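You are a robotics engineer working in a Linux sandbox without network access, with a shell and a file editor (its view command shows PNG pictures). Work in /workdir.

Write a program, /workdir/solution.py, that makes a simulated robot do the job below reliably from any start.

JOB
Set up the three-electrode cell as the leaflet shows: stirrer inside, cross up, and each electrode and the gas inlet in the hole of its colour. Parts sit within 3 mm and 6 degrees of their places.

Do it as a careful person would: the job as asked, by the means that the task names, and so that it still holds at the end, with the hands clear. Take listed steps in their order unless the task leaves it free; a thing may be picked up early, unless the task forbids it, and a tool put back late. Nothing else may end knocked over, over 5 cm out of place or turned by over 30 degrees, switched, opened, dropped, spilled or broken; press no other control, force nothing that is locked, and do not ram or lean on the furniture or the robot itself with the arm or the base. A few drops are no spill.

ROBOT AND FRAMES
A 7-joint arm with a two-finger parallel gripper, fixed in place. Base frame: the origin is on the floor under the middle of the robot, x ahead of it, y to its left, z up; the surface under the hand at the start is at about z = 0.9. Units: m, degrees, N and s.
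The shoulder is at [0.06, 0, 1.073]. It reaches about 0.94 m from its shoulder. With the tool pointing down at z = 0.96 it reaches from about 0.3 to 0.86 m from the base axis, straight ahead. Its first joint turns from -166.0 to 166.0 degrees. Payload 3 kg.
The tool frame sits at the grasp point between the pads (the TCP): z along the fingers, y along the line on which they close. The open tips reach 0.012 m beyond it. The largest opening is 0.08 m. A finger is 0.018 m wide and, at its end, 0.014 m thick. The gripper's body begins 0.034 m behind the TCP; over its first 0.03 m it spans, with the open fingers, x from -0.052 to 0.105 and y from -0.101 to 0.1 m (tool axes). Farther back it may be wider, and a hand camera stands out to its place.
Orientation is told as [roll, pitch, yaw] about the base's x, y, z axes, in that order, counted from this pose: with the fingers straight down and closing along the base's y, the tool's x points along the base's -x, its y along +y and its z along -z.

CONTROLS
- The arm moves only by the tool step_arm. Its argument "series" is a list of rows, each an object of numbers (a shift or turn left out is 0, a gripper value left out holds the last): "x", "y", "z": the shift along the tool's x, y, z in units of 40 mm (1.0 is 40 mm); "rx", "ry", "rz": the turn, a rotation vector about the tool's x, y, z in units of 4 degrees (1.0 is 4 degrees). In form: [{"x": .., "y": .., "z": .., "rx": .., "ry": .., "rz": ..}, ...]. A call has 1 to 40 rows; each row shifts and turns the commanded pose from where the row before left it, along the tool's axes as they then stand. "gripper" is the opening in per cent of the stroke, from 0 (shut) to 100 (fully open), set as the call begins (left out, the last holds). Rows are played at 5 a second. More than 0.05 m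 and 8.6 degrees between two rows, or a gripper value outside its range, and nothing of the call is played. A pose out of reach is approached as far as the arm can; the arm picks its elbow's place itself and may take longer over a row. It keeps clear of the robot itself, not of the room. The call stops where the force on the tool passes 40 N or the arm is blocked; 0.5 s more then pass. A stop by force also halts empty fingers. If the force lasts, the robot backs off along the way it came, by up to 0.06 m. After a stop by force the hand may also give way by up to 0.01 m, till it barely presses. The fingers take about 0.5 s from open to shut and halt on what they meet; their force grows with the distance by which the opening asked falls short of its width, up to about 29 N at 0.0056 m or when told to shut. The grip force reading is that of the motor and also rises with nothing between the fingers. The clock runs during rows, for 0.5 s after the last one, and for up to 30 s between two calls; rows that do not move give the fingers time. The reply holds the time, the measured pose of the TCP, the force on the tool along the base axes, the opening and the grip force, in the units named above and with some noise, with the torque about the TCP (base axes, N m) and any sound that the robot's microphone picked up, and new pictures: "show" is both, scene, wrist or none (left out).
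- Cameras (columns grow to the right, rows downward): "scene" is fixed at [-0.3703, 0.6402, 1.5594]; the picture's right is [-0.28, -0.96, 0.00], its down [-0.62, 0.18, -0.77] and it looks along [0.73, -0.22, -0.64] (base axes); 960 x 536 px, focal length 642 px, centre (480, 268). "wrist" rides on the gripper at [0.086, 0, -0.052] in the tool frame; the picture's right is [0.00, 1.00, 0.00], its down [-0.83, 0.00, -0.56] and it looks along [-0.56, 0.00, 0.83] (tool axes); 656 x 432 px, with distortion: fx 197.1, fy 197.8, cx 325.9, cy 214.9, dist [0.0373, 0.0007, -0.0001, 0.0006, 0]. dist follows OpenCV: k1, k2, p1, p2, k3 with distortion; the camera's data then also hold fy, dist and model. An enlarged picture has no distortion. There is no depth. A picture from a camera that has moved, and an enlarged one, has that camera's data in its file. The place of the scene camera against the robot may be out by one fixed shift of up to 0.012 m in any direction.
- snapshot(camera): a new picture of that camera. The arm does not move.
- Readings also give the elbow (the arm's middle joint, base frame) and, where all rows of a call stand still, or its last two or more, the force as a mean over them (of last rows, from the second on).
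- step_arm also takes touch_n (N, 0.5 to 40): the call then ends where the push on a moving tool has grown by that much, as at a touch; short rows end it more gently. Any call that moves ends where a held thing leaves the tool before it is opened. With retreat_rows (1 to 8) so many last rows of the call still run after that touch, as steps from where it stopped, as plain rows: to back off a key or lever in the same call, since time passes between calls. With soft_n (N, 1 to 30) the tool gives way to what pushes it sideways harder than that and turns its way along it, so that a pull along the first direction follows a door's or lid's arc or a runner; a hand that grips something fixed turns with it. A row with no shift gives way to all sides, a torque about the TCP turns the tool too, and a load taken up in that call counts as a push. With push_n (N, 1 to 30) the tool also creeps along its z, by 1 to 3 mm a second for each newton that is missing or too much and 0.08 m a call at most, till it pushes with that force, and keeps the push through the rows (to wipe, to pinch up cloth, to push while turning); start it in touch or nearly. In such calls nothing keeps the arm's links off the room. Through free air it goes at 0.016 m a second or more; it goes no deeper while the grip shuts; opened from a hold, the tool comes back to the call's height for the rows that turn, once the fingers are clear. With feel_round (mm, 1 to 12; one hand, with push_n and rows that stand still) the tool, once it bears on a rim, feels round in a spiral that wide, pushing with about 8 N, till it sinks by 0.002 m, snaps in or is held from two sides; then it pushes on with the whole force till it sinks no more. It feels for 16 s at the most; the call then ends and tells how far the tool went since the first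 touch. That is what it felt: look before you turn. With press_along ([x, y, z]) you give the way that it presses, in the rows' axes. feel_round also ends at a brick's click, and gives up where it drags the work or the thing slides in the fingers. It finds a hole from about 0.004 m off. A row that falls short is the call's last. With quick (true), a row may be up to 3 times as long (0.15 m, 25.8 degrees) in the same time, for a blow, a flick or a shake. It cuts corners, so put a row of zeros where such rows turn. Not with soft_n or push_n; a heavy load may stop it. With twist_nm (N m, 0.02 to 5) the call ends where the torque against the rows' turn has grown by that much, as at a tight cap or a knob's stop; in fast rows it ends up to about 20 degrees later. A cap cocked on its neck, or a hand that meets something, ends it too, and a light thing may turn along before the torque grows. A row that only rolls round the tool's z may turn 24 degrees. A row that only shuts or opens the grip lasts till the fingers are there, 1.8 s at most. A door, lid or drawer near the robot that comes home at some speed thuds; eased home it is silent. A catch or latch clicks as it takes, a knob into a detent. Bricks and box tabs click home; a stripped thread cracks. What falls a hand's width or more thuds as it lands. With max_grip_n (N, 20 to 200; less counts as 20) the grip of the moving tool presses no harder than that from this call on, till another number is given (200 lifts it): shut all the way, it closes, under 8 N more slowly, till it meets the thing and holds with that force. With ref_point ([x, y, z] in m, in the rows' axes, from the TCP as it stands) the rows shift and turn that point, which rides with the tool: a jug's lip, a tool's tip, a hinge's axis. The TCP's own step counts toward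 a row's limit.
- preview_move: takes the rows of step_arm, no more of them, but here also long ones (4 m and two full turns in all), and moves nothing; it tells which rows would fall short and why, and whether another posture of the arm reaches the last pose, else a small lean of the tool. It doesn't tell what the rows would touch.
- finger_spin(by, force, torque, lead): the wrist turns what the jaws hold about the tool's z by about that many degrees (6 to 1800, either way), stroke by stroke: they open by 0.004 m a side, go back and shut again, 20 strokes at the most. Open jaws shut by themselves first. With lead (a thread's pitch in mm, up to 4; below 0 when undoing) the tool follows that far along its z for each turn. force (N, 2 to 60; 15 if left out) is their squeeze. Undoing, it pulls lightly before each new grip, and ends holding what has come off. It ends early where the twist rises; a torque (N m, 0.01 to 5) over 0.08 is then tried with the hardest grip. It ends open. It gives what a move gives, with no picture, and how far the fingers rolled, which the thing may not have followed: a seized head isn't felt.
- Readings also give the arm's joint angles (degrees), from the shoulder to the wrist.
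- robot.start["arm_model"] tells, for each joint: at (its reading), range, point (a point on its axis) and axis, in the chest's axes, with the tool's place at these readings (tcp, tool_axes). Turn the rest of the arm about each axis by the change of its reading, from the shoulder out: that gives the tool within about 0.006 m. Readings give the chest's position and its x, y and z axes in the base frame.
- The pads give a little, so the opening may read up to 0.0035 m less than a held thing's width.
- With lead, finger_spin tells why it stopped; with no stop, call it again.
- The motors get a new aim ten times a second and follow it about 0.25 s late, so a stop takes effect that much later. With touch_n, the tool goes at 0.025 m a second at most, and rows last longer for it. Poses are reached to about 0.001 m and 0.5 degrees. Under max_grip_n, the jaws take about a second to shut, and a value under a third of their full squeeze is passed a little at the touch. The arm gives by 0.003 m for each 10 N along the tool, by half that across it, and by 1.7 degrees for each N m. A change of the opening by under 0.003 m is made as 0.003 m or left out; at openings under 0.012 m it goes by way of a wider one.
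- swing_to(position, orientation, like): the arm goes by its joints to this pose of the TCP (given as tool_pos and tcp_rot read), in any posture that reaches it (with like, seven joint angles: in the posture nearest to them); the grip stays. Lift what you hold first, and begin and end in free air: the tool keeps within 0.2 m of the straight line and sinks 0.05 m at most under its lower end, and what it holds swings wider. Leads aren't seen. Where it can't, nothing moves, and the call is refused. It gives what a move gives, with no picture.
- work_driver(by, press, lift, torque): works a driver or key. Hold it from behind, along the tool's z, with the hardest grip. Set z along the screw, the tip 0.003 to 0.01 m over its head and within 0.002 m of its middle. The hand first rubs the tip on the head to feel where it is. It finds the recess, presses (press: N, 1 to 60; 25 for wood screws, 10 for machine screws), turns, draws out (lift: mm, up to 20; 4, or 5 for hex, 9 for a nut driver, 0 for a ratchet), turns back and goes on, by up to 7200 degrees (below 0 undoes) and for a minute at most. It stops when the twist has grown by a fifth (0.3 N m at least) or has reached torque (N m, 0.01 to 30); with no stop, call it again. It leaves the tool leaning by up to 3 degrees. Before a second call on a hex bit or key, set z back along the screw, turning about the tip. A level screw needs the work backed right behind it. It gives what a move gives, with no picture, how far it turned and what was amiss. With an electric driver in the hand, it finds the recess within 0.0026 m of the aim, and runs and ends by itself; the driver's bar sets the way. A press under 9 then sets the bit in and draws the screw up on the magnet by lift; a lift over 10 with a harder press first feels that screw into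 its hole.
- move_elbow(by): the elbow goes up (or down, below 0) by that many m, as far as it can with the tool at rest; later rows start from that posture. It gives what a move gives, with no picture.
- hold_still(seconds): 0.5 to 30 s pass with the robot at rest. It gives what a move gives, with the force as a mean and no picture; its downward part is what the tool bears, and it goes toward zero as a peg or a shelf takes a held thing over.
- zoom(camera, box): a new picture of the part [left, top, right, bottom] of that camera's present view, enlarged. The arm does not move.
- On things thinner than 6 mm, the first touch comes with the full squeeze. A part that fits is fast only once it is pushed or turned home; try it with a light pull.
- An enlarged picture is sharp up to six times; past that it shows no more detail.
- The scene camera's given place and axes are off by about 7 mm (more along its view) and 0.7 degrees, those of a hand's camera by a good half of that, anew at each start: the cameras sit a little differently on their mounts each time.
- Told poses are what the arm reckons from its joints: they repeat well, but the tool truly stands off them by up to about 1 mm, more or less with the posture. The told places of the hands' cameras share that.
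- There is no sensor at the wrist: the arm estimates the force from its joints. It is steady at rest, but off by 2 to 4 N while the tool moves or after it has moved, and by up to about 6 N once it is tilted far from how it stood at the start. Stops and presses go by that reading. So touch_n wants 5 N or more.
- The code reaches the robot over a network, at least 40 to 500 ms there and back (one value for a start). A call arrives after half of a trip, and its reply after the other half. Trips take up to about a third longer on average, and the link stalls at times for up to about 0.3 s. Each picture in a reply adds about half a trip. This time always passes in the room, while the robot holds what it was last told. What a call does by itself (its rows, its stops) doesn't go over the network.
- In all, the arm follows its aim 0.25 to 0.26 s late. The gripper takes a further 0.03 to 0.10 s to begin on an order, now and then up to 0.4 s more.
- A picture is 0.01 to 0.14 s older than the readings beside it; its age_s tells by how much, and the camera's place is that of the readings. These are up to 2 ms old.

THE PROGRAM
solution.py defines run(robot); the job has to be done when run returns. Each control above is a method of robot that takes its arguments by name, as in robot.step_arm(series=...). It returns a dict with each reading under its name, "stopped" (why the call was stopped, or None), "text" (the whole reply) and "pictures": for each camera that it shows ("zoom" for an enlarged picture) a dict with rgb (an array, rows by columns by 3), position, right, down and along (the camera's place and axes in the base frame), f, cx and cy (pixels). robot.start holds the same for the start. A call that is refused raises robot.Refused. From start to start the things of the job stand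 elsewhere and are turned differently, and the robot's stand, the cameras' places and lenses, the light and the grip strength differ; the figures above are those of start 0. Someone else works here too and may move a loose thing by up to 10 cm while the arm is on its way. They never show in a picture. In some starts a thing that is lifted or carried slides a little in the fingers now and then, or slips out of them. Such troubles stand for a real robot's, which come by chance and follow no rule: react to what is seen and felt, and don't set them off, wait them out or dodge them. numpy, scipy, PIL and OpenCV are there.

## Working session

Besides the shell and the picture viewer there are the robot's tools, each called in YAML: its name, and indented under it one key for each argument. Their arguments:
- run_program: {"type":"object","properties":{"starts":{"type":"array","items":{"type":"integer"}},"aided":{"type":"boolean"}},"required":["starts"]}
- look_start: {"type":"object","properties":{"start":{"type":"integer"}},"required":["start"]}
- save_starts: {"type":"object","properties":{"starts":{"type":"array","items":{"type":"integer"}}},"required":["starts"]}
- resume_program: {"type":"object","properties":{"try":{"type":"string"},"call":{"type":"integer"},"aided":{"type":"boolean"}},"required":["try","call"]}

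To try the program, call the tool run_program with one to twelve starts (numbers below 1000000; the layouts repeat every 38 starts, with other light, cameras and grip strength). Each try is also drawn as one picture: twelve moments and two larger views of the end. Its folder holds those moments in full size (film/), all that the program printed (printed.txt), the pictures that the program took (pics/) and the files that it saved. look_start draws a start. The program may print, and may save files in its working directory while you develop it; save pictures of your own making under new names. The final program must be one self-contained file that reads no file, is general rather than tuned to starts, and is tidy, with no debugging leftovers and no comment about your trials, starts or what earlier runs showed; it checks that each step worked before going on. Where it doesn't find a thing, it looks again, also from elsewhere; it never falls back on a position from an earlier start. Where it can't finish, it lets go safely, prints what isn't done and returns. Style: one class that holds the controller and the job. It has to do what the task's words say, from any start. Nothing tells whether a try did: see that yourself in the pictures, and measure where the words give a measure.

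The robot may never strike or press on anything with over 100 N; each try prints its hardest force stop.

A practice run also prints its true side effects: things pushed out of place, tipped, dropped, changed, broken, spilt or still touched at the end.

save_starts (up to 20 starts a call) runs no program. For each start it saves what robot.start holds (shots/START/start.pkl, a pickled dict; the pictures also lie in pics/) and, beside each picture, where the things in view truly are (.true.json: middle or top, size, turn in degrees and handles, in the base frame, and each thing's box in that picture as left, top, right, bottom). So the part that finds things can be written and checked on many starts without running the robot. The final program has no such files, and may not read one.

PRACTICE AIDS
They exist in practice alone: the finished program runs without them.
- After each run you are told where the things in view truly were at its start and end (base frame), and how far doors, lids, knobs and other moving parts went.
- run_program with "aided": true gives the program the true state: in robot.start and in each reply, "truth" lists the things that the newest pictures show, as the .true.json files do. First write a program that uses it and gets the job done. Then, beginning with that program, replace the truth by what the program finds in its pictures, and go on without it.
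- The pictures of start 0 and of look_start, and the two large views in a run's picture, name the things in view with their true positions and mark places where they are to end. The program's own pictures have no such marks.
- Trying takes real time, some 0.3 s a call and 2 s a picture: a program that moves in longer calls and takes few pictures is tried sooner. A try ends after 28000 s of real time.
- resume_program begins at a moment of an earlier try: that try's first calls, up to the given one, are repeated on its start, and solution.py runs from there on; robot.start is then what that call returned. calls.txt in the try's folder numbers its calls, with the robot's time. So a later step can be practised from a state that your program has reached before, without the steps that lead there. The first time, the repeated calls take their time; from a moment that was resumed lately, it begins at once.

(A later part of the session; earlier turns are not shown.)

```bash
cd /workdir; ls; ls dev; wc -l dev/*.py; cat dev/mk.sh; cat dev/lg.sh
```

```text
dev
pics
runs
shots
solution.py
start0
a_head.py
b_init.py
base.py
bundle.py
c_see.py
core.py
d_move.py
e1.py
e2.py
e3.py
e4.py
e5.py
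e6.py
e7.py
e_job.py
ed.py
h1.py
lg.sh
m1.py
m2.py
m3.py
m4.py
m5.py
meas.py
mk.sh
mont.py
off.py
old
ov.py
p1.pkl
p2.pkl
p5.pkl
plan.py
seg.sh
x1.py
x2.py
x3.py
x4.py
x6.py
z_debug.py
zm.sh
   129 dev/a_head.py
    59 dev/b_init.py
    60 dev/base.py
    67 dev/bundle.py
   371 dev/c_see.py
  1309 dev/core.py
   176 dev/d_move.py
    37 dev/e1.py
    29 dev/e2.py
    21 dev/e3.py
    23 dev/e4.py
    17 dev/e5.py
     9 dev/e6.py
    17 dev/e7.py
   574 dev/e_job.py
     9 dev/ed.py
    21 dev/h1.py
    26 dev/m1.py
    41 dev/m2.py
    18 dev/m3.py
    14 dev/m4.py
    34 dev/m5.py
    59 dev/meas.py
    16 dev/mont.py
    27 dev/off.py
     8 dev/ov.py
    11 dev/plan.py
    26 dev/x1.py
    10 dev/x2.py
    28 dev/x3.py
    32 dev/x4.py
    22 dev/x6.py
    98 dev/z_debug.py
  3398 total
#!/bin/bash
cd /workdir/dev; cat a_head.py b_init.py d_move.py c_see.py e_job.py > core.py
if [ "$1" = final ]; then cp core.py ../solution.py; else cat core.py z_debug.py $1 > ../solution.py; fi
python3 -m pyflakes core.py 2>/dev/null; python3 -c "import ast;ast.parse(open('/workdir/solution.py').read())"; wc -l core.py
#!/bin/bash
# key lines of a run's log
grep -v '^  #' /workdir/runs/$1/log.txt | grep -E "${2:-.}" | cut -c1-${3:-150}
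```

```bash
cd /workdir; cat dev/a_head.py dev/b_init.py
```

```text
"""Sets up the three-electrode cell as the leaflet shows.

Lengths are in mm and angles in degrees; a pose is a 4 x 4 matrix. Every thing is found and measured
with the wrist camera, by fitting the outlines of its known shape to the edges in the pictures.
"""
import itertools

import cv2
import numpy as np
from numpy.linalg import inv, norm
from scipy.ndimage import gaussian_filter1d, uniform_filter1d
from scipy.optimize import minimize
from scipy.spatial.transform import Rotation

BENCH_Z = 900.0
WRIST_REACH = 714.0
SHOULDER = np.array([60.0, 0.0, 1073.0])
FINGERS_DOWN = np.diag([-1.0, 1.0, -1.0, 1.0])

# Frames: the stand's lies under the middle of its ring with y towards the rod, the lid's under its
# plug with y towards the tab, an electrode's under its cap, the leaflet's in its printed face.
PLATE_TOP, RING_FLOOR, GLASS_FLOOR, LID_SEAT, LID_TOP, HOLDER_TOP = 28.0, 30.0, 4.0, 83.0, 19.0, 60.0
HOLES = {"yellow": (12, 12), "blue": (-12, 12), "red": (12, -12), "green": (-12, -12)}
STEPS = {"glass": "stand", "stirrer": "glass", "lid": "glass", **dict.fromkeys(HOLES, "lid")}
TITLES = {"stand": "stand", "glass": "glass", "stirrer": "stirrer", "lid": "lid", "yellow": "gas inlet",
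          "blue": "reference electrode", "red": "counter electrode", "green": "working electrode"}

# Solids as (half width, half depth, corner radius, y of the middle, lowest z, highest z).
ELECTRODE = ((0, 0, 6, 0, 0, 24), (0, 0, 2.5, 0, 24, 34), (0, 0, 3, 0, -46, 0))
SOLIDS = {
    "stand": ((62, 65, 0, 7, 0, 28), (0, 0, 35.2, 0, 28, 44), (0, 0, 4, 50, 28, 114)),
    "glass": ((0, 0, 29, 0, 0, 60),),
    "stirrer": ((0, 0, 11, 0, 0, 13),),
    "lid": ((0, 0, 29.5, 0, 0, 19), (8.5, 15, 0, 44, 7, 19)),
    "holder": ((88, 34, 0, 0, 0, 10), (84, 17, 0, 0, 0, 60)),
    "leaflet": ((214, 156, 0, 152, -200, 5),),
    **{colour: ELECTRODE for colour in HOLES},
}

# Brightness of the leaflet's face in squares of 20 mm, from its top row down.
LEAFLET_LEAN = 62.0
LEAFLET_PRINT = (
    "878887777878899999999", "899987899778998789988", "999988999889987889888",
    "999899977998778998799", "985689966886666897699", "955538766675665786668",
    "843368655775776665568", "998798987886666788788", "788887888889999877778",
    "998898988989769844546", "998899966988557833535", "997788866885443634535",
    "966568655573334734535", "865578655688757833335", "887788877778888777777",
)

# For each kind of outline, the mix of red, green and blue that is higher on its left side.
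MIXES = {
    "light": (1 / 3, 1 / 3, 1 / 3), "dark": (-1 / 3, -1 / 3, -1 / 3),
    "either": (1 / 3, 1 / 3, 1 / 3), "line": (1 / 3, 1 / 3, 1 / 3),
    "red": (1, -0.5, -0.5), "green": (-0.7, 1, -0.3), "blue": (-0.7, -0.3, 1), "yellow": (0.6, 0.4, -1),
}
HUES = {"red": 0, "yellow": 46, "green": 135, "blue": 220}


def frame(place=(0, 0, 0), yaw=0.0, turn=(0, 0, 0)):
    """The pose at a place, turned by yaw about z and then by the rotation vector turn."""
    pose = np.eye(4)
    spin = Rotation.from_rotvec([turn, (0, 0, yaw)], degrees=True).as_matrix()
    pose[:3, :3], pose[:3, 3] = spin[0] @ spin[1], place
    return pose


def apply(pose, points):
    return np.asarray(points, float) @ pose[:3, :3].T + pose[:3, 3]


def shifted(pose, shift):
    return frame(shift) @ pose


def turn_of(pose):
    return Rotation.from_matrix(pose[:3, :3]).as_rotvec(degrees=True)


def bearing(vector):
    return float(np.degrees(np.arctan2(vector[1], vector[0])))


def heading(angle):
    return np.array([np.cos(np.radians(angle)), np.sin(np.radians(angle)), 0.0])


def lean_of(pose):
    return float(np.degrees(np.arccos(np.clip(pose[2, 2], -1, 1))))


def middle_of(name, pose):
    return apply(pose, (0, 0, SOLIDS[name][0][5] / 2))


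def is_lying(pose):
    return lean_of(pose) > 45


def half_height(name, pose):
    _, _, radius, _, _, high = SOLIDS[name][0]
    return radius if is_lying(pose) else high / 2


def laid(name, place, yaw):
    """The pose of a part that lies on its side with its middle over a place."""
    _, _, radius, _, _, high = SOLIDS[name][0]
    return frame(np.add(place, (0, 0, radius)), yaw) @ frame(turn=(0, 90, 0)) @ frame((0, 0, -high / 2))


def shape_of(name, pose):
    return "lying " + name if name in HOLES and is_lying(pose) else name


def arc(radius, z, first=0.0, last=360.0, middle=(0, 0), count=48):
    angles = np.radians(first + (last - first) * (np.arange(count) + 0.5) / count)
    return np.c_[radius * np.cos(angles), radius * np.sin(angles), 0 * angles] + (*middle, z)


def line(start, end, count=16):
    return np.linspace(np.array(start, float), np.array(end, float), count)


def skin(x, y, z, pitch):
    """Points all over the surface of the box with these ranges."""
    ticks = [np.linspace(low, high, int(np.ceil((high - low) / pitch)) + 1) for low, high in (x, y, z)]
    points = np.stack(np.meshgrid(*ticks), axis=-1).reshape(-1, 3)
    return points[((points == points.min(0)) | (points == points.max(0))).any(1)]


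# The share of a thing's outlines that has to lie on edges for it to count as seen.
LEAST_SHARE = {"stand": 0.5, "glass": 0.42, "stirrer": 0.6, "lid": 0.5, **dict.fromkeys(HOLES, 0.5)}

# Where a thing may be, as (height over the bench, lying): first as it is laid out, then after a fall.
LEVELS = {
    "stand": ((0, False),),
    "glass": ((0, False), (RING_FLOOR, False), (0, True), (PLATE_TOP, True)),
    "stirrer": ((0, False), (RING_FLOOR + GLASS_FLOOR, False), (PLATE_TOP, False)),
    "lid": ((0, False), (LID_SEAT, False), (PLATE_TOP, False)),
    **dict.fromkeys(HOLES, ((HOLDER_TOP, False), (LID_SEAT + LID_TOP, False), (0, True), (PLATE_TOP, True),
                            (HOLDER_TOP, True))),
}

# For each part: height of the finger tips in its frame, its width between the pads, the opening
# before the grip, the opening that lets it go, and how far above its place it first meets anything.
GRIPS = {
    "glass": (38.0, 57.4, 80, 72, 15),
    "stirrer": (10.3, 15.4, 30, 19.4, 32),
    "lid": (8.5, 58.4, 80, 70, 25),
    **{colour: (4.0, 11.2, 30, 20, 46) for colour in HOLES},
}
# How far the fingers may slant from a part's axis when they take it, and when they put it in its place.
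SLANTS = {"glass": (52, 54), "stirrer": (45, 8), "lid": (45, 33), **dict.fromkeys(HOLES, (52, 57))}
HOVERS = {"glass": 95.0, "stirrer": 65.0, "lid": 48.0}
STIRRER_FALL = 28.5
HOVER = 70.0
TOUCH_N = 7.0
TRIES = 9


class CellBuilder:
    """The controller of the arm and the job of setting up the cell."""

    def __init__(self, robot):
        self.robot = robot
        self.tool, self.gap = np.eye(4), 80.0
        self.read(robot.start)
        self.lens = robot.start["pictures"]["wrist"]
        camera = np.eye(4)
        axes = np.column_stack([self.lens[axis] for axis in ("right", "down", "along")])
        camera[:3, :3] = Rotation.from_matrix(axes).as_matrix()
        camera[:3, 3] = 1000 * np.array(self.lens["position"])
        self.mount = inv(self.tool) @ camera
        self.finger = np.concatenate([skin((-9, 9), (0, 14), (-6, 12), 4.5),
                                      skin((-10, 10), (3, 20), (-15, -8), 7),
                                      skin((-10.5, 10.5), (3, 27), (-34, -20), 7)])
        self.body = np.concatenate([skin((-22, 22), (-101, 101), (-50, -34), 9),
                                    skin((-32, 32), (-103, 103), (-100, -58), 22),
                                    skin((-52, -28), (-20, 20), (-83, -46), 12),
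                                    skin((75, 111), (-14, 14), (-82, -46), 10),
                                    *(arc(radius, z, count=20) for radius, z in
                                      ((90, -115), (90, -150), (50, -200), (50, -250), (50, -295)))])
        self.white = None
        self.bench = BENCH_Z
        self.calibrated = False
        self.poses, self.slots, self.feet, self.overview, self.phantoms, self.done = {}, {}, [], [], [], []
        self.held, self.held_width, self.in_hand, self.sight_error = None, 0.0, np.eye(4), np.eye(4)
        self.picked_from, self.handled = np.eye(4), set()
```

```bash
cd /workdir; cat dev/d_move.py dev/c_see.py
```

```text
    # ------------------------------------------------------------------ room and reach

    def hand_points(self, gap):
        finger = self.finger + (0, gap / 2, 0)
        return np.concatenate([finger, finger * (1, -1, 1), self.body])

    @staticmethod
    def thing_points(name):
        points = []
        for wide, deep, radius, middle, low, high in SOLIDS[name]:
            points.append(skin((-wide, wide), (middle - deep, middle + deep), (low, high), 6) if wide else
                          np.concatenate([arc(radius, z, count=int(6 + radius)) for z in
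                                          np.linspace(low, high, 2 + int((high - low) / 10))]))
        return np.concatenate(points)

    def distances(self, points, skip=()):
        """How far each point is from the known things."""
        least = np.full(len(points), np.inf)
        for name, pose in self.poses.items():
            if name not in skip:
                x, y, z = apply(inv(pose), points).T
                for wide, deep, radius, middle, low, high in SOLIDS[name]:
                    side = np.hypot(np.maximum(abs(x) - wide, 0), np.maximum(abs(y - middle) - deep, 0)) - radius
                    level = np.maximum(low - z, z - high)
                    least = np.minimum(least, np.hypot(np.maximum(side, 0), np.maximum(level, 0)))
        return least

    @staticmethod
    def wrist(tool):
        """Where the arm's wrist joint stands for a pose of the tool."""
        flange = tool[:3, 3] - 207 * tool[:3, 2]
        outward = heading(bearing(flange - SHOULDER))
        outward -= tool[:3, 2] * (outward @ tool[:3, 2])
        return flange - 88 * outward / norm(outward)

    def room(self, tool, gap, near=(), load=None):
        """The least distance of the hand, the wrist and any load (points) from the known things.

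        The fingers are free to come close to the things that are named as near.
        """
        fingers, body = np.split(apply(tool, self.hand_points(gap)), [2 * len(self.finger)])
        fingers = fingers if load is None else np.concatenate([fingers, apply(tool, load)])
        wrist = self.wrist(tool)
        forearm = wrist + np.outer((0, 0.15, 0.3), SHOULDER + (0, 0, 250) - wrist)
        distances = self.distances(np.concatenate([body, forearm]))
        return min(distances[:-3].min(), distances[-3:].min() - 75, self.distances(fingers, near).min(),
                   body[:, 2].min() - self.bench - 5, wrist[2] - self.bench - 68)

    @staticmethod
    def posture(tool):
        """The tool's yaw, as the wrist counts it, and its tilt (a rotation vector) in the yawed axes."""
        axis = np.cross((0, 0, -1), tool[:3, 2])
        tilt = axis * np.degrees(np.arccos(np.clip(-tool[2, 2], -1, 1))) / max(norm(axis), 1e-9)
        azimuth = bearing(tool[:3, 3] - SHOULDER)
        yaw = bearing(-(frame(turn=-tilt) @ tool)[:3, 0])
        return azimuth + (yaw - azimuth + 134) % 360 - 134, apply(frame(yaw=-yaw), tilt)

    def roll(self, tool):
        """The yaw of the hand against the arm: at 0 the camera is on the robot's side."""
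        return self.posture(tool)[0] - bearing(tool[:3, 3] - SHOULDER)

    def in_reach(self, tool):
        return (330 < norm(self.wrist(tool) - SHOULDER) < WRIST_REACH and norm(tool[:2, 3] - SHOULDER[:2]) > 280
                and -86 < self.roll(tool) < 187)

    def between(self, start, end, pace, turn=7.0):
        """Poses from after start up to end, no more than pace and turn apart."""
        (yaw_a, tilt_a), (yaw_b, tilt_b) = self.posture(start), self.posture(end)
        way = end[:3, 3] - start[:3, 3]
        count = int(max(norm(way) / pace, (abs(yaw_b - yaw_a) + norm(tilt_b - tilt_a)) / turn)) + 1
        return [frame(start[:3, 3] + way * share, yaw_a + (yaw_b - yaw_a) * share)
                @ frame(turn=tilt_a + (tilt_b - tilt_a) * share) @ FINGERS_DOWN
                for share in np.arange(1, count + 1) / count]

    def route(self, goal):
        """Corners of the lowest way to a goal that keeps well clear of things.

        A load is carried low for as long as it can be, with room below it to slide in the fingers.
        """
        load, low_ends = None, [self.tool]
        if self.held:
            points = apply(self.in_hand, self.thing_points(self.held))
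            load = np.concatenate([points, points - 12 * self.tool[2, :3]])
            level = self.between(self.tool, shifted(goal, (0, 0, min(self.tool[2, 3] - goal[2, 3], 0))), 30)
            low_ends += itertools.takewhile(lambda tool: self.in_reach(tool) and self.room(tool, self.gap, load=load) > 25
                                            and norm((tool - goal)[:2, 3]) > 80, level)

        def raised(tool, z, back):
            inward = -heading(bearing(tool[:3, 3] - SHOULDER))
            tool = shifted(tool, inward * back + (0, 0, max(z - tool[2, 3], 0)))
            for _ in range(25):
                if norm(self.wrist(tool) - SHOULDER) > WRIST_REACH:
                    tool = shifted(tool, inward * 10)
            return tool

        ends = [(tool[:2, 3], self.room(tool, self.gap, load=load) - 1.5) for tool in (self.tool, goal)]
        best, best_slack = None, -12.0
        for z, back in itertools.product((0, 1010, 1050, 1090, 1130, 1180, 1250), (0, 70)):
            corners = [low_ends[-1], raised(low_ends[-1], z, back), raised(goal, z, back), goal]
            slack = np.inf
            for start, end in zip([self.tool, *corners], corners):
                for tool in self.between(start, end, 12, 6):
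                    if slack > best_slack:
                        room = self.room(tool, self.gap, load=load)
                        wanted = min(20, *(least + norm(tool[:2, 3] - place) / 4 for place, least in ends))
                        slack = min(slack, room - wanted if room > min(wanted, 1.0) else -np.inf)
            if slack >= 0:
                return corners
            if slack > best_slack:
                best, best_slack = corners, slack
        if best is None:
            raise RuntimeError("no clear way for the arm")
        return best

    # ------------------------------------------------------------------ moving

    def read(self, reply):
        self.tool = np.eye(4)
        self.tool[:3, :3] = Rotation.from_euler("xyz", reply["tcp_rot"], degrees=True).as_matrix()
        self.tool[:3, 3] = 1000 * np.array(reply["tool_pos"])
        self.tool = self.tool @ FINGERS_DOWN
        self.gap = 1000 * reply["grip_width"]
        return reply

    def rows(self, path):
        rows = []
        for start, end in zip([self.tool, *path], path):
            step = inv(start) @ end
            values = (*(step[:3, 3] / 40), *(turn_of(step) / 4))
            rows.append(dict(zip(("x", "y", "z", "rx", "ry", "rz"), map(float, values))))
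        return rows

    def play(self, rows, **options):
        """Plays rows; returns whether the arm was stopped. Raises if a held thing has left the hand."""
        for first in range(0, len(rows), 40):
            reply = self.read(self.robot.step_arm(series=rows[first:first + 40], **options))
            if self.held and (self.gap < self.held_width - 3 or reply["finger_force"] < 2):
                name, self.held = self.held, None
                raise RuntimeError(f"the {TITLES[name]} slipped out of the fingers")
            if reply["stopped"]:
                return True
        return False

    def glide(self, corners, pace, **options):
        """Moves in straight lines through the corners; returns whether the arm was stopped."""
        path = []
        for start, end in zip([self.tool, *corners], corners):
            if norm(end - start) > 1e-6:
                path += self.between(start, end, pace) + [end]
        return self.play(self.rows(path or corners), **options)

    def travel(self, goal):
        stopped = self.glide(self.route(goal), 30 if self.held else 42)
        if stopped or norm(self.tool[:3, 3] - goal[:3, 3]) > 8:
            raise RuntimeError("the arm did not get where it was sent")

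    def feel(self, goal, stages, paces, lead=(0, 0, 0)):
        """Shifts the tool towards a goal, up to a touch; returns whether it touched.

        It stops at each of the stages (shifts from the goal) to work off its error, which it
        counts at the leading point of the tool frame.
        """
        for stage, pace in zip(stages, paces):
            way = apply(goal, lead) + stage - apply(self.tool, lead)
            if self.glide([shifted(self.tool, way)], pace, touch_n=TOUCH_N):
                return True
        return False

    def set_gap(self, gap):
        self.play([{"z": 0.0}] * 4, gripper=float(gap / 0.8))

    def withdraw(self, by):
        """Goes straight up, or back along the fingers where that is out of reach."""
        up = shifted(self.tool, (0, 0, by))
        self.glide([up if self.in_reach(up) else self.tool @ frame((0, 0, -by))], 12)

    # ------------------------------------------------------------------ pictures

    def picture(self, low=(0, 0), high=(1, 1)):
        """An undistorted view of a part of the wrist camera's field, given in shares of it."""
        size = np.array(self.lens["rgb"].shape[1::-1], float)
        box = [float(value) for value in (*(size * low), *(size * high))]
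        return self.develop(self.robot.zoom(camera="wrist", box=box)["pictures"]["zoom"])

    def picture_of(self, pose, half, low, high):
        """An enlarged view that takes in a cylinder round the z axis of a pose."""
        points = np.concatenate([arc(half, z, count=12) for z in (low, high)])
        rays = apply(inv(self.tool @ self.mount) @ pose, points)
        rays = rays[:, :2] / np.maximum(rays[:, 2:], 1.0)
        rays *= 1 + self.lens["dist"][0] * np.minimum((rays ** 2).sum(1, keepdims=True), 4)
        pixels = rays * self.lens["f"] + (self.lens["cx"], self.lens["cy"])
        shares = np.clip(pixels / self.lens["rgb"].shape[1::-1], 0, 1)
        span = np.clip(1.08 * np.ptp(shares, axis=0).max(), 0.2, 1)
        corner = np.clip((shares.min(0) + shares.max(0) - span) / 2, 0, 1 - span)
        return self.picture(corner, corner + span)

    def develop(self, shot):
        """Turns a picture into a view, in whose colours the bench is about (1, 1, 1)."""
        rgb = cv2.GaussianBlur(np.asarray(shot["rgb"], np.float32), (0, 0), 0.8)
        if self.white is None:
            grey = rgb.mean(2)
            self.white = np.median(rgb[grey >= np.percentile(grey, 60)], axis=0)
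        rgb /= self.white
        rgb /= np.percentile(rgb.mean(2), 88)
        lens = np.array([[shot["f"], 0, shot["cx"] - 0.5], [0, shot["f"], shot["cy"] - 0.5], [0, 0, 1]])
        free = np.ones(rgb.shape[:2], np.float32)
        hand = apply(inv(self.mount), self.hand_points(self.gap))
        for point in hand[(hand[:, 2] > 25) & (norm(hand[:, :2], axis=1) < 3 * hand[:, 2])]:
            middle = (lens @ point / point[2])[:2].astype(int)
            cv2.circle(free, tuple(middle.tolist()), int(4.5 * shot["f"] / point[2]), 0, -1)
        return {"rgb": rgb, "free": free, "lens": lens, "tool": self.tool.copy()}

    def eye(self, view):
        return (view["tool"] @ self.mount)[:3, 3]

    def project(self, view, points, mount=None):
        camera = view["tool"] @ (self.mount if mount is None else mount)
        rays = (points - camera[:3, 3]) @ camera[:3, :3] @ view["lens"].T
        return rays[..., :2] / np.maximum(rays[..., 2:], 1.0)

    def top_view(self, view, z, middle, half, step=1.0):
        """The level z as seen from above (x to the right, y downward), and where it is in view."""
        size = (int(2 * half / step) + 1,) * 2
        camera = view["tool"] @ self.mount
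        corner = np.array([middle[0] - half, middle[1] - half, z]) - camera[:3, 3]
        warp = view["lens"] @ camera[:3, :3].T @ np.c_[(step, 0, 0), (0, step, 0), corner]
        shrink = step * view["lens"][0, 0] / norm(corner + (half, half, 0))
        source = cv2.GaussianBlur(view["rgb"], (0, 0), max(shrink / 2.5, 0.1))
        flags = cv2.WARP_INVERSE_MAP | cv2.INTER_LINEAR
        return (cv2.warpPerspective(source, warp, size, flags=flags, borderMode=cv2.BORDER_REPLICATE),
                cv2.warpPerspective(view["free"], warp, size, flags=flags) > 0.99)

    # ------------------------------------------------------------------ fitting shapes to edges

    @staticmethod
    def outlines(name, eye):
        """The outlines of a thing, in its own frame, as (kind, points[, which of them show])."""
        near = bearing(eye)

        def sides(kind, radius, low, high):
            swing = np.degrees(np.arccos(min(radius / max(norm(eye[:2]), 1e-6), 1.0)))
            right, left = radius * heading(near + swing), radius * heading(near - swing)
            return [(kind, line(right + (0, 0, low), right + (0, 0, high))),
                    (kind, line(left + (0, 0, high), left + (0, 0, low)))]

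        def through(points, radius, z):
            crossing = points + (eye - points) * (z - points[:, 2:]) / (eye[2] - points[:, 2:])
            return norm(crossing[:, :2], axis=1) < radius

        if name == "stand":
            floor, lip = arc(29.3, RING_FLOOR), arc(29.2, 41.7)
            found = [("light", floor, through(floor, 28.4, 41.7)),
                     ("light", lip, through(lip, 28.5, RING_FLOOR))]
            corners = np.array([(61.5, -57.5, 28), (61.5, 71.4, 28), (-61.5, 71.4, 28), (-61.5, -57.5, 28)])
            return found + [("dark", line(start, end, 28)[3:-3])
                            for start, end in zip(corners, np.roll(corners, -1, axis=0))
                            if np.cross(end - start, eye - start)[2] > 0]
        if name == "glass":
            return [("line", arc(29.1, 22.6)), ("line", arc(29.1, 40.8)),
                    ("either", arc(28.9, 59, near + 90, near + 270, count=24)),
                    ("either", arc(26.4, 59, near - 70, near + 70, count=20)),
                    ("either", arc(28.9, 1.6, near - 70, near + 70, count=20)), *sides("either", 28.7, 4, 56)]
        if name == "seated glass":
            return [("light", arc(29, 60, near + 75, near + 285))]
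        if name == "stirrer":
            rib = (line((3.5, -1.5, 13), (9, -1.5, 13), 6), line((9, 1.5, 13), (3.5, 1.5, 13), 6))
            found = [("light", apply(frame(yaw=yaw), side)) for yaw in range(0, 360, 90) for side in rib]
            return found + [("light", arc(11, 8.3, near - 70, near + 70, count=14))]
        if name == "lid":
            return [(colour, arc(8.85, LID_TOP, middle=hole, count=32)) for colour, hole in HOLES.items()]
        colour = name.split()[-1]
        if name == colour:
            return [*sides(colour, 6, 2, 22), (colour, arc(6, 0.5, near - 70, near + 70, count=12)),
                    (colour, arc(6, 23, near + 105, near + 255, count=12))]
        found = []
        for z, sense, face_shows in ((0.1, 1, eye[2] < 0), (23.9, -1, eye[2] > 24)):
            start, way = near + 180 * face_shows, sense * (-1 if face_shows else 1)
< truncated lines 278-309 >
...ls < np.array(view["free"].shape[::-1]) - 3)).all(1)
            keep &= shows[0] if shows else True
            found.append(np.c_[points, left, pixels + left * offset[:, None], offset, peak > 0.004][keep])
        return np.concatenate(found), width

    def share(self, view, name, pose, mount, within=0.32):
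        """The share of a thing's outlines that lies on edges of a view."""
        marks, width = self.edges(view, name, pose, mount, 5 * within)
        hits = (np.abs(marks[:, 7]) < max(0.8, width / 5)) & (marks[:, 8] > 0)
        return hits.sum() / max(len(hits), 40)

    def fit(self, name, pose, views, spread, reach=4.0, pivot=None, mount_spread=(0,) * 6):
        """Moves a pose, by about spread along and round a pivot's axes, till the outlines lie on the edges.

        Returns the pose, the share of the outlines that found an edge in the poorest view, and the
        camera's mount, which moves too if it is given a spread.
        """
        pivot = frame(middle_of(name.split()[-1], pose)) if pivot is None else pivot
        local = inv(pivot) @ pose
        spread = np.array([*spread, *mount_spread], float)
        basis = np.diag(spread)[:, spread > 0]

        def moved(state):
            change = basis @ state
            return (pivot @ frame(change[:3], turn=change[3:6]) @ local,
                    self.mount @ frame(change[6:9], turn=change[9:]))

        def misses(state, marks):
            now, mount = moved(state)
            return np.concatenate([((self.project(view, apply(now, m[:, :3]), mount) - m[:, 5:7])
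                                    * m[:, 3:5]).sum(1) for view, m in zip(views, marks)])

        state, unit = np.zeros(basis.shape[1]), np.eye(basis.shape[1])
        for span in np.geomspace(reach, 0.6, 5):
            marks, widths = zip(*(self.edges(view, name, *moved(state), span) for view in views))
            sharp = np.concatenate([m[:, 8] for m in marks])
            scale = np.concatenate([np.full(len(m), width / 5) for m, width in zip(marks, widths)])
            miss = misses(state, marks)
            slopes = np.stack([(misses(state + 0.01 * d, marks) - miss) / 0.01 for d in unit], axis=1)
            step = np.zeros(len(state))
            for softness in (4, 2, 1, 1):
                weight = sharp / (1 + ((miss + slopes @ step) / scale / softness) ** 2) / (2 * scale) ** 2
                step = -np.linalg.solve(slopes.T @ (slopes * weight[:, None]) + unit,
                                        slopes.T @ (weight * miss) + state)
            state += step
        pose, mount = moved(state)
        return pose, min(self.share(view, name, pose, mount) for view in views), mount

    # ------------------------------------------------------------------ searching pictures

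    @staticmethod
    def peaks(score, middle, half, floor, apart):
        """Place and index of the best maxima of a map that is laid out like a top view."""
        score, step = np.array(score, np.float32), 2 * half / (len(score) - 1)
        for _ in range(24):
            _, highest, _, (column, row) = cv2.minMaxLoc(score)
            if highest < floor:
                return
            yield np.array([column, row]) * step + middle[:2] - half, (row, column)
            cv2.circle(score, (column, row), int(apart / step), -1.0, -1)

    def blobs(self, view, z, middle, half, colour):
        """Middle and long direction of each patch of a colour that is about the size of a cap or a ring."""
        rgb, seen = self.top_view(view, z, middle, half)
        hue, saturation, value = cv2.split(cv2.cvtColor(rgb, cv2.COLOR_RGB2HSV))
        mask = (np.abs((hue - HUES[colour] + 180) % 360 - 180) < (35 if colour == "green" else 18))
        vivid = (saturation > (0.48 if colour == "blue" else 0.36)) & (saturation * value > 0.09)
        mask &= seen & (vivid | (saturation * value > 0.17))
        _, labels, stats, middles = cv2.connectedComponentsWithStats(np.uint8(mask))
        for label in 1 + np.flatnonzero((stats[1:, 4] > 50) & (stats[1:, 4] < 900)):
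            offsets = (np.argwhere(labels == label)[:, ::-1] - middles[label]) @ (1, 1j)
            yield middles[label] + middle[:2] - half, np.angle((offsets ** 2).sum(), deg=True) / 2

    def edge_match(self, view, z, middle, half, kernels):
        """How well the edges in the level z match each kernel, which holds their doubled directions."""
        border = len(kernels[0]) // 2
        rgb, seen = self.top_view(view, z, middle, half + border)
        grey = cv2.GaussianBlur(rgb.mean(2), (0, 0), 0.6)
        gx, gy = (cv2.Sobel(grey, -1, *order, scale=1 / 8) for order in ((1, 0), (0, 1)))
        power, cosine, sine = (cv2.GaussianBlur(part, (0, 0), 1.0)
                               for part in (gx * gx + gy * gy, gx * gx - gy * gy, 2 * gx * gy))
        cosine, sine = (part * seen / (power + 0.005 ** 2) for part in (cosine, sine))
        return np.array([(cv2.filter2D(cosine, -1, kernel.real) + cv2.filter2D(sine, -1, kernel.imag))
                         / np.abs(kernel).sum() for kernel in kernels])[:, border:-border, border:-border]

    def guess_stand(self, view, z, middle, half):
        rgb, seen = self.top_view(view, z + PLATE_TOP, middle, half + 100, 2.0)
        dark = np.float32((rgb.mean(2) < 0.47) & seen)
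        radius = np.hypot(*np.mgrid[-100:101:2, -100:101:2])
        plate, around = (radius > 37) & (radius < 55), (radius > 90) & (radius < 100)
        score = cv2.filter2D(dark, -1, plate / plate.sum() - 0.5 * around / around.sum())[50:-50, 50:-50]
        for place, (row, column) in self.peaks(cv2.GaussianBlur(score, (0, 0), 2), middle, half, 0.55, 50):
            rim = arc(73, 0)[:, :2]
            corners = dark[tuple(np.int32(rim[:, ::-1] / 2 + (row + 50, column + 50)).T)]
            yaw = np.angle((corners * (rim @ (1, 1j)) ** 4).sum(), deg=True) / 4 + 45
            for quarter in range(0, 360, 90):
                if "stand" not in self.poses or heading(yaw + quarter) @ self.poses["stand"][:3, 0] > 0.7:
                    yield frame((*place, z), yaw + quarter)

    def guess_glass(self, view, z, middle, half):
        x, y = np.mgrid[-33:34, -33:34][::-1]
        score = 0.0
        for height, radius in ((0, 29), (22, 29), (40, 29), (60, 29), (60, 26.4)):
            ring = np.exp(-(np.hypot(x, y) - radius) ** 2 / 2 + 2j * np.arctan2(y, x))
            score = score + self.edge_match(view, z + height, middle, half, [ring])[0] / 5
        for place, _ in self.peaks(score, middle, half, 0.22, 20):
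            yield frame((*place, z))

    def guess_lying_glass(self, view, z, middle, half):
        eye, yaws, count = self.eye(view), range(0, 180, 10), int(half / 50) + 1
        ticks, found = half * ((2 * np.arange(count) + 1) / count - 1), []
        for tile in middle[:2] + list(itertools.product(ticks, ticks)):
            if norm(tile - eye[:2]) < 1.5 * (eye[2] - z) and self.top_view(view, z + 29, tile, 50, 10)[1].any():
                kernels = np.zeros((len(yaws), 161, 161), complex)
                for kernel, yaw in zip(kernels, yaws):
                    pose = laid("glass", (*tile, z), yaw)
                    for _, points in self.outlines("glass", apply(inv(pose), eye)):
                        rays = apply(pose, points) - eye
                        flat = (eye + rays * (z + 29 - eye[2]) / rays[:, 2:])[:, :2] - tile
                        cells = np.int32(np.clip(flat[:, ::-1] + 80.5, 0, 160))
                        kernel[tuple(cells.T)] = -np.exp(2j * np.angle(np.gradient(flat @ (1, 1j))))
                scores = self.edge_match(view, z + 29, tile, 50, kernels)
                for place, (row, column) in self.peaks(scores.max(0), tile, 50, 0.3, 6):
                    found.append((scores[:, row, column].max(), *place, yaws[scores[:, row, column].argmax()]))
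        for (_, x, y, yaw), flip in itertools.product(sorted(found)[-10:], (0, 180)):
            yield laid("glass", (x, y, z), yaw + flip)

    def guess_stirrer(self, view, z, middle, half):
        rgb, seen = self.top_view(view, z + 13, middle, half + 12, 0.75)
        grey, yaws, scores = rgb.mean(2), range(0, 90, 15), []
        x, y = 0.75 * np.mgrid[-16:17, -16:17][::-1]
        disc = np.float32(np.hypot(x, y) < 9.5)
        disc /= disc.sum()
        variance = cv2.filter2D(grey * grey, -1, disc) - cv2.filter2D(grey, -1, disc) ** 2
        for yaw in yaws:
            turned = (x + 1j * y) * np.exp(-1j * np.radians(yaw))
            cross = np.clip(2.5 - np.minimum(abs(turned.real), abs(turned.imag)), 0, 1.5)
            cross -= (cross * disc).sum()
            scores.append(cv2.filter2D(grey, -1, cross * disc / np.sqrt((cross ** 2 * disc).sum())))
        score = (np.max(scores, axis=0) * seen / np.sqrt(np.abs(variance) + 0.02 ** 2))[16:-16, 16:-16]
        for place, (row, column) in self.peaks(np.float32(score), middle, half, 0.45, 5):
            yield frame((*place, z), yaws[np.argmax([s[row + 16, column + 16] for s in scores])])

    def guess_lid(self, view, z, middle, half):
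        rings = [(complex(*HOLES[colour]), complex(*place)) for colour in HOLES
                 for place, _ in self.blobs(view, z + LID_TOP, middle, half + 28, colour)]
        found = []
        for (hole_a, ring_a), (hole_b, ring_b) in itertools.combinations(rings, 2):
            turn = (ring_a - ring_b) / (hole_a - hole_b) if hole_a != hole_b else 0
            origin = ring_a - turn * hole_a
            support = sum(abs(origin + turn * hole - ring) < 5 for hole, ring in rings)
            if 0.8 < abs(turn) < 1.25 and support >= 2 and all(abs(origin - old) > 10 for old in found):
                found.append(origin)
                yield frame((origin.real, origin.imag, z), np.angle(turn, deg=True))

    def guesses(self, name, view, z, lying, middle, half):
        """Rough poses of a thing that stands or lies at the level z, within half of a middle."""
        if name not in HOLES:
            return list(getattr(self, f"guess_{'lying_' * lying}{name}")(view, z, middle, half))
        blobs = self.blobs(view, z + (6 if lying else 12), middle, half + 20, name)
        if lying:
            return [laid(name, (*place, z), yaw + turn) for place, yaw in blobs
                    for turn in (0, -8, 8, -16, 16, 180, 172, 188, 164, 196)]
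        return [frame((*place, z)) for place, _ in blobs]

    def plausible(self, name, pose, view):
        """False for the leaflet's drawings, for hidden or empty places and for what would hang in the air."""
        place, eye = middle_of(name, pose), self.eye(view)
        if "leaflet" in self.poses:
            far, near = apply(inv(self.poses["leaflet"]), [place, eye])
            crossing = near + (far - near) * near[2] / (near[2] - far[2])
            if far[2] < 6 and abs(crossing[0]) < 210 and crossing[1] < 305:
                return False
        foot = place - (0, 0, half_height(name, pose))
        if foot[2] < self.bench + 15:
            if name != "stand" and self.distances(line(foot, eye, 80), set(self.poses) - {"stand"}).min() == 0:
                return False
        elif name in self.handled and self.distances(foot[None], (name,))[0] > 6:
            return False
        if is_lying(pose) and self.distances(place[None], (name,))[0] == 0:
            return False
        return (norm(place[:2] - SHOULDER[:2]) < 1020
                and all(other != name or norm(place - empty) > 15 for other, empty in self.phantoms))

    def best_fit(self, name, candidates):
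        """Of pairs of a view and a rough pose, the pose that fits its view best, or None."""
        best, best_share = None, LEAST_SHARE[name]
        for view, guess in candidates:
            if self.plausible(name, guess, view):
                turns = name in ("stand", "stirrer") or is_lying(guess)
                spread = (6, 6, 4, 4, 4, 10) if name == "lid" else (6, 6, 0, 0, 0, 10 * turns)
                pose, share, _ = self.fit(shape_of(name, guess), guess, [view], spread, 9 if name == "stand" else 3)
                if share > best_share:
                    best, best_share = pose, share
        return best

    def spot(self, name, views, levels, middle, half):
        """The pose of a thing, on one of the levels, in whichever of the views shows it best; or None."""
        return self.best_fit(name, [(view, guess) for view in views for height, lying in levels
                                    for guess in self.guesses(name, view, self.bench + height, lying, middle, half)])

    def follow(self, name, views, half):
        """The pose of a known thing if the views show it within half of where it was, else None."""
        old = self.poses[name]
        middle = middle_of(name, old)
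        z = middle[2] - half_height(name, old)
        near = [(view, guess) for view in views * (name != "stand")
                for guess in self.guesses(name, view, z, is_lying(old), middle, half)]
        return self.best_fit(name, [(view, old) for view in views] + near)

    def find_leaflet(self, view, middle):
        """Takes the leaflet's pose from where its print matches the view best; returns whether it matches."""
        shades = np.array([[float(digit) for digit in row] for row in LEAFLET_PRINT]).ravel()
        x, y = np.meshgrid(np.arange(-200, 201, 20), np.arange(290, 0, -20))
        face = apply(frame(turn=(LEAFLET_LEAN, 0, 0)), np.c_[x.ravel(), y.ravel(), 0 * x.ravel()]) + (-2, 2.5, 0)
        grey = cv2.GaussianBlur(view["rgb"].mean(2), (0, 0), 3)
        layers = np.dstack([grey, view["free"]])

        def match(places, yaw):
            feet = np.c_[places, np.full(len(places), self.bench)]
            pixels = np.float32(self.project(view, apply(frame(yaw=yaw), face) + feet[:, None]))
            seen, weight = cv2.split(cv2.remap(layers, pixels[..., 0], pixels[..., 1], cv2.INTER_LINEAR))
            total = weight.sum(1, keepdims=True) + 1e-6
            a, b = (part - (part * weight).sum(1, keepdims=True) / total for part in (seen, shades))
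            alike = (a * b * weight).sum(1) / np.sqrt((a * a * weight).sum(1) * (b * b * weight).sum(1) + 1e-6)
            return alike * np.minimum(total[:, 0] / 180, 1)

        places = middle[:2] + np.mgrid[-330:331:15, -330:331:15].reshape(2, -1).T
        yaws = bearing(middle - SHOULDER) - 90 + np.arange(-70, 71, 5)
        scores = np.array([match(places, yaw) for yaw in yaws])
        row, column = np.unravel_index(scores.argmax(), scores.shape)
        first = np.array([*places[column], yaws[row]])
        result = minimize(lambda v: -match(v[None, :2], v[2])[0], first, method="Nelder-Mead",
                          options={"initial_simplex": first + np.r_[np.zeros((1, 3)), np.diag((8, 8, 3))],
                                   "xatol": 0.3})
        if -result.fun > 0.65:
            self.poses["leaflet"] = frame((*result.x[:2], self.bench), result.x[2]) @ frame(turn=(LEAFLET_LEAN, 0, 0))
        return -result.fun > 0.65
```

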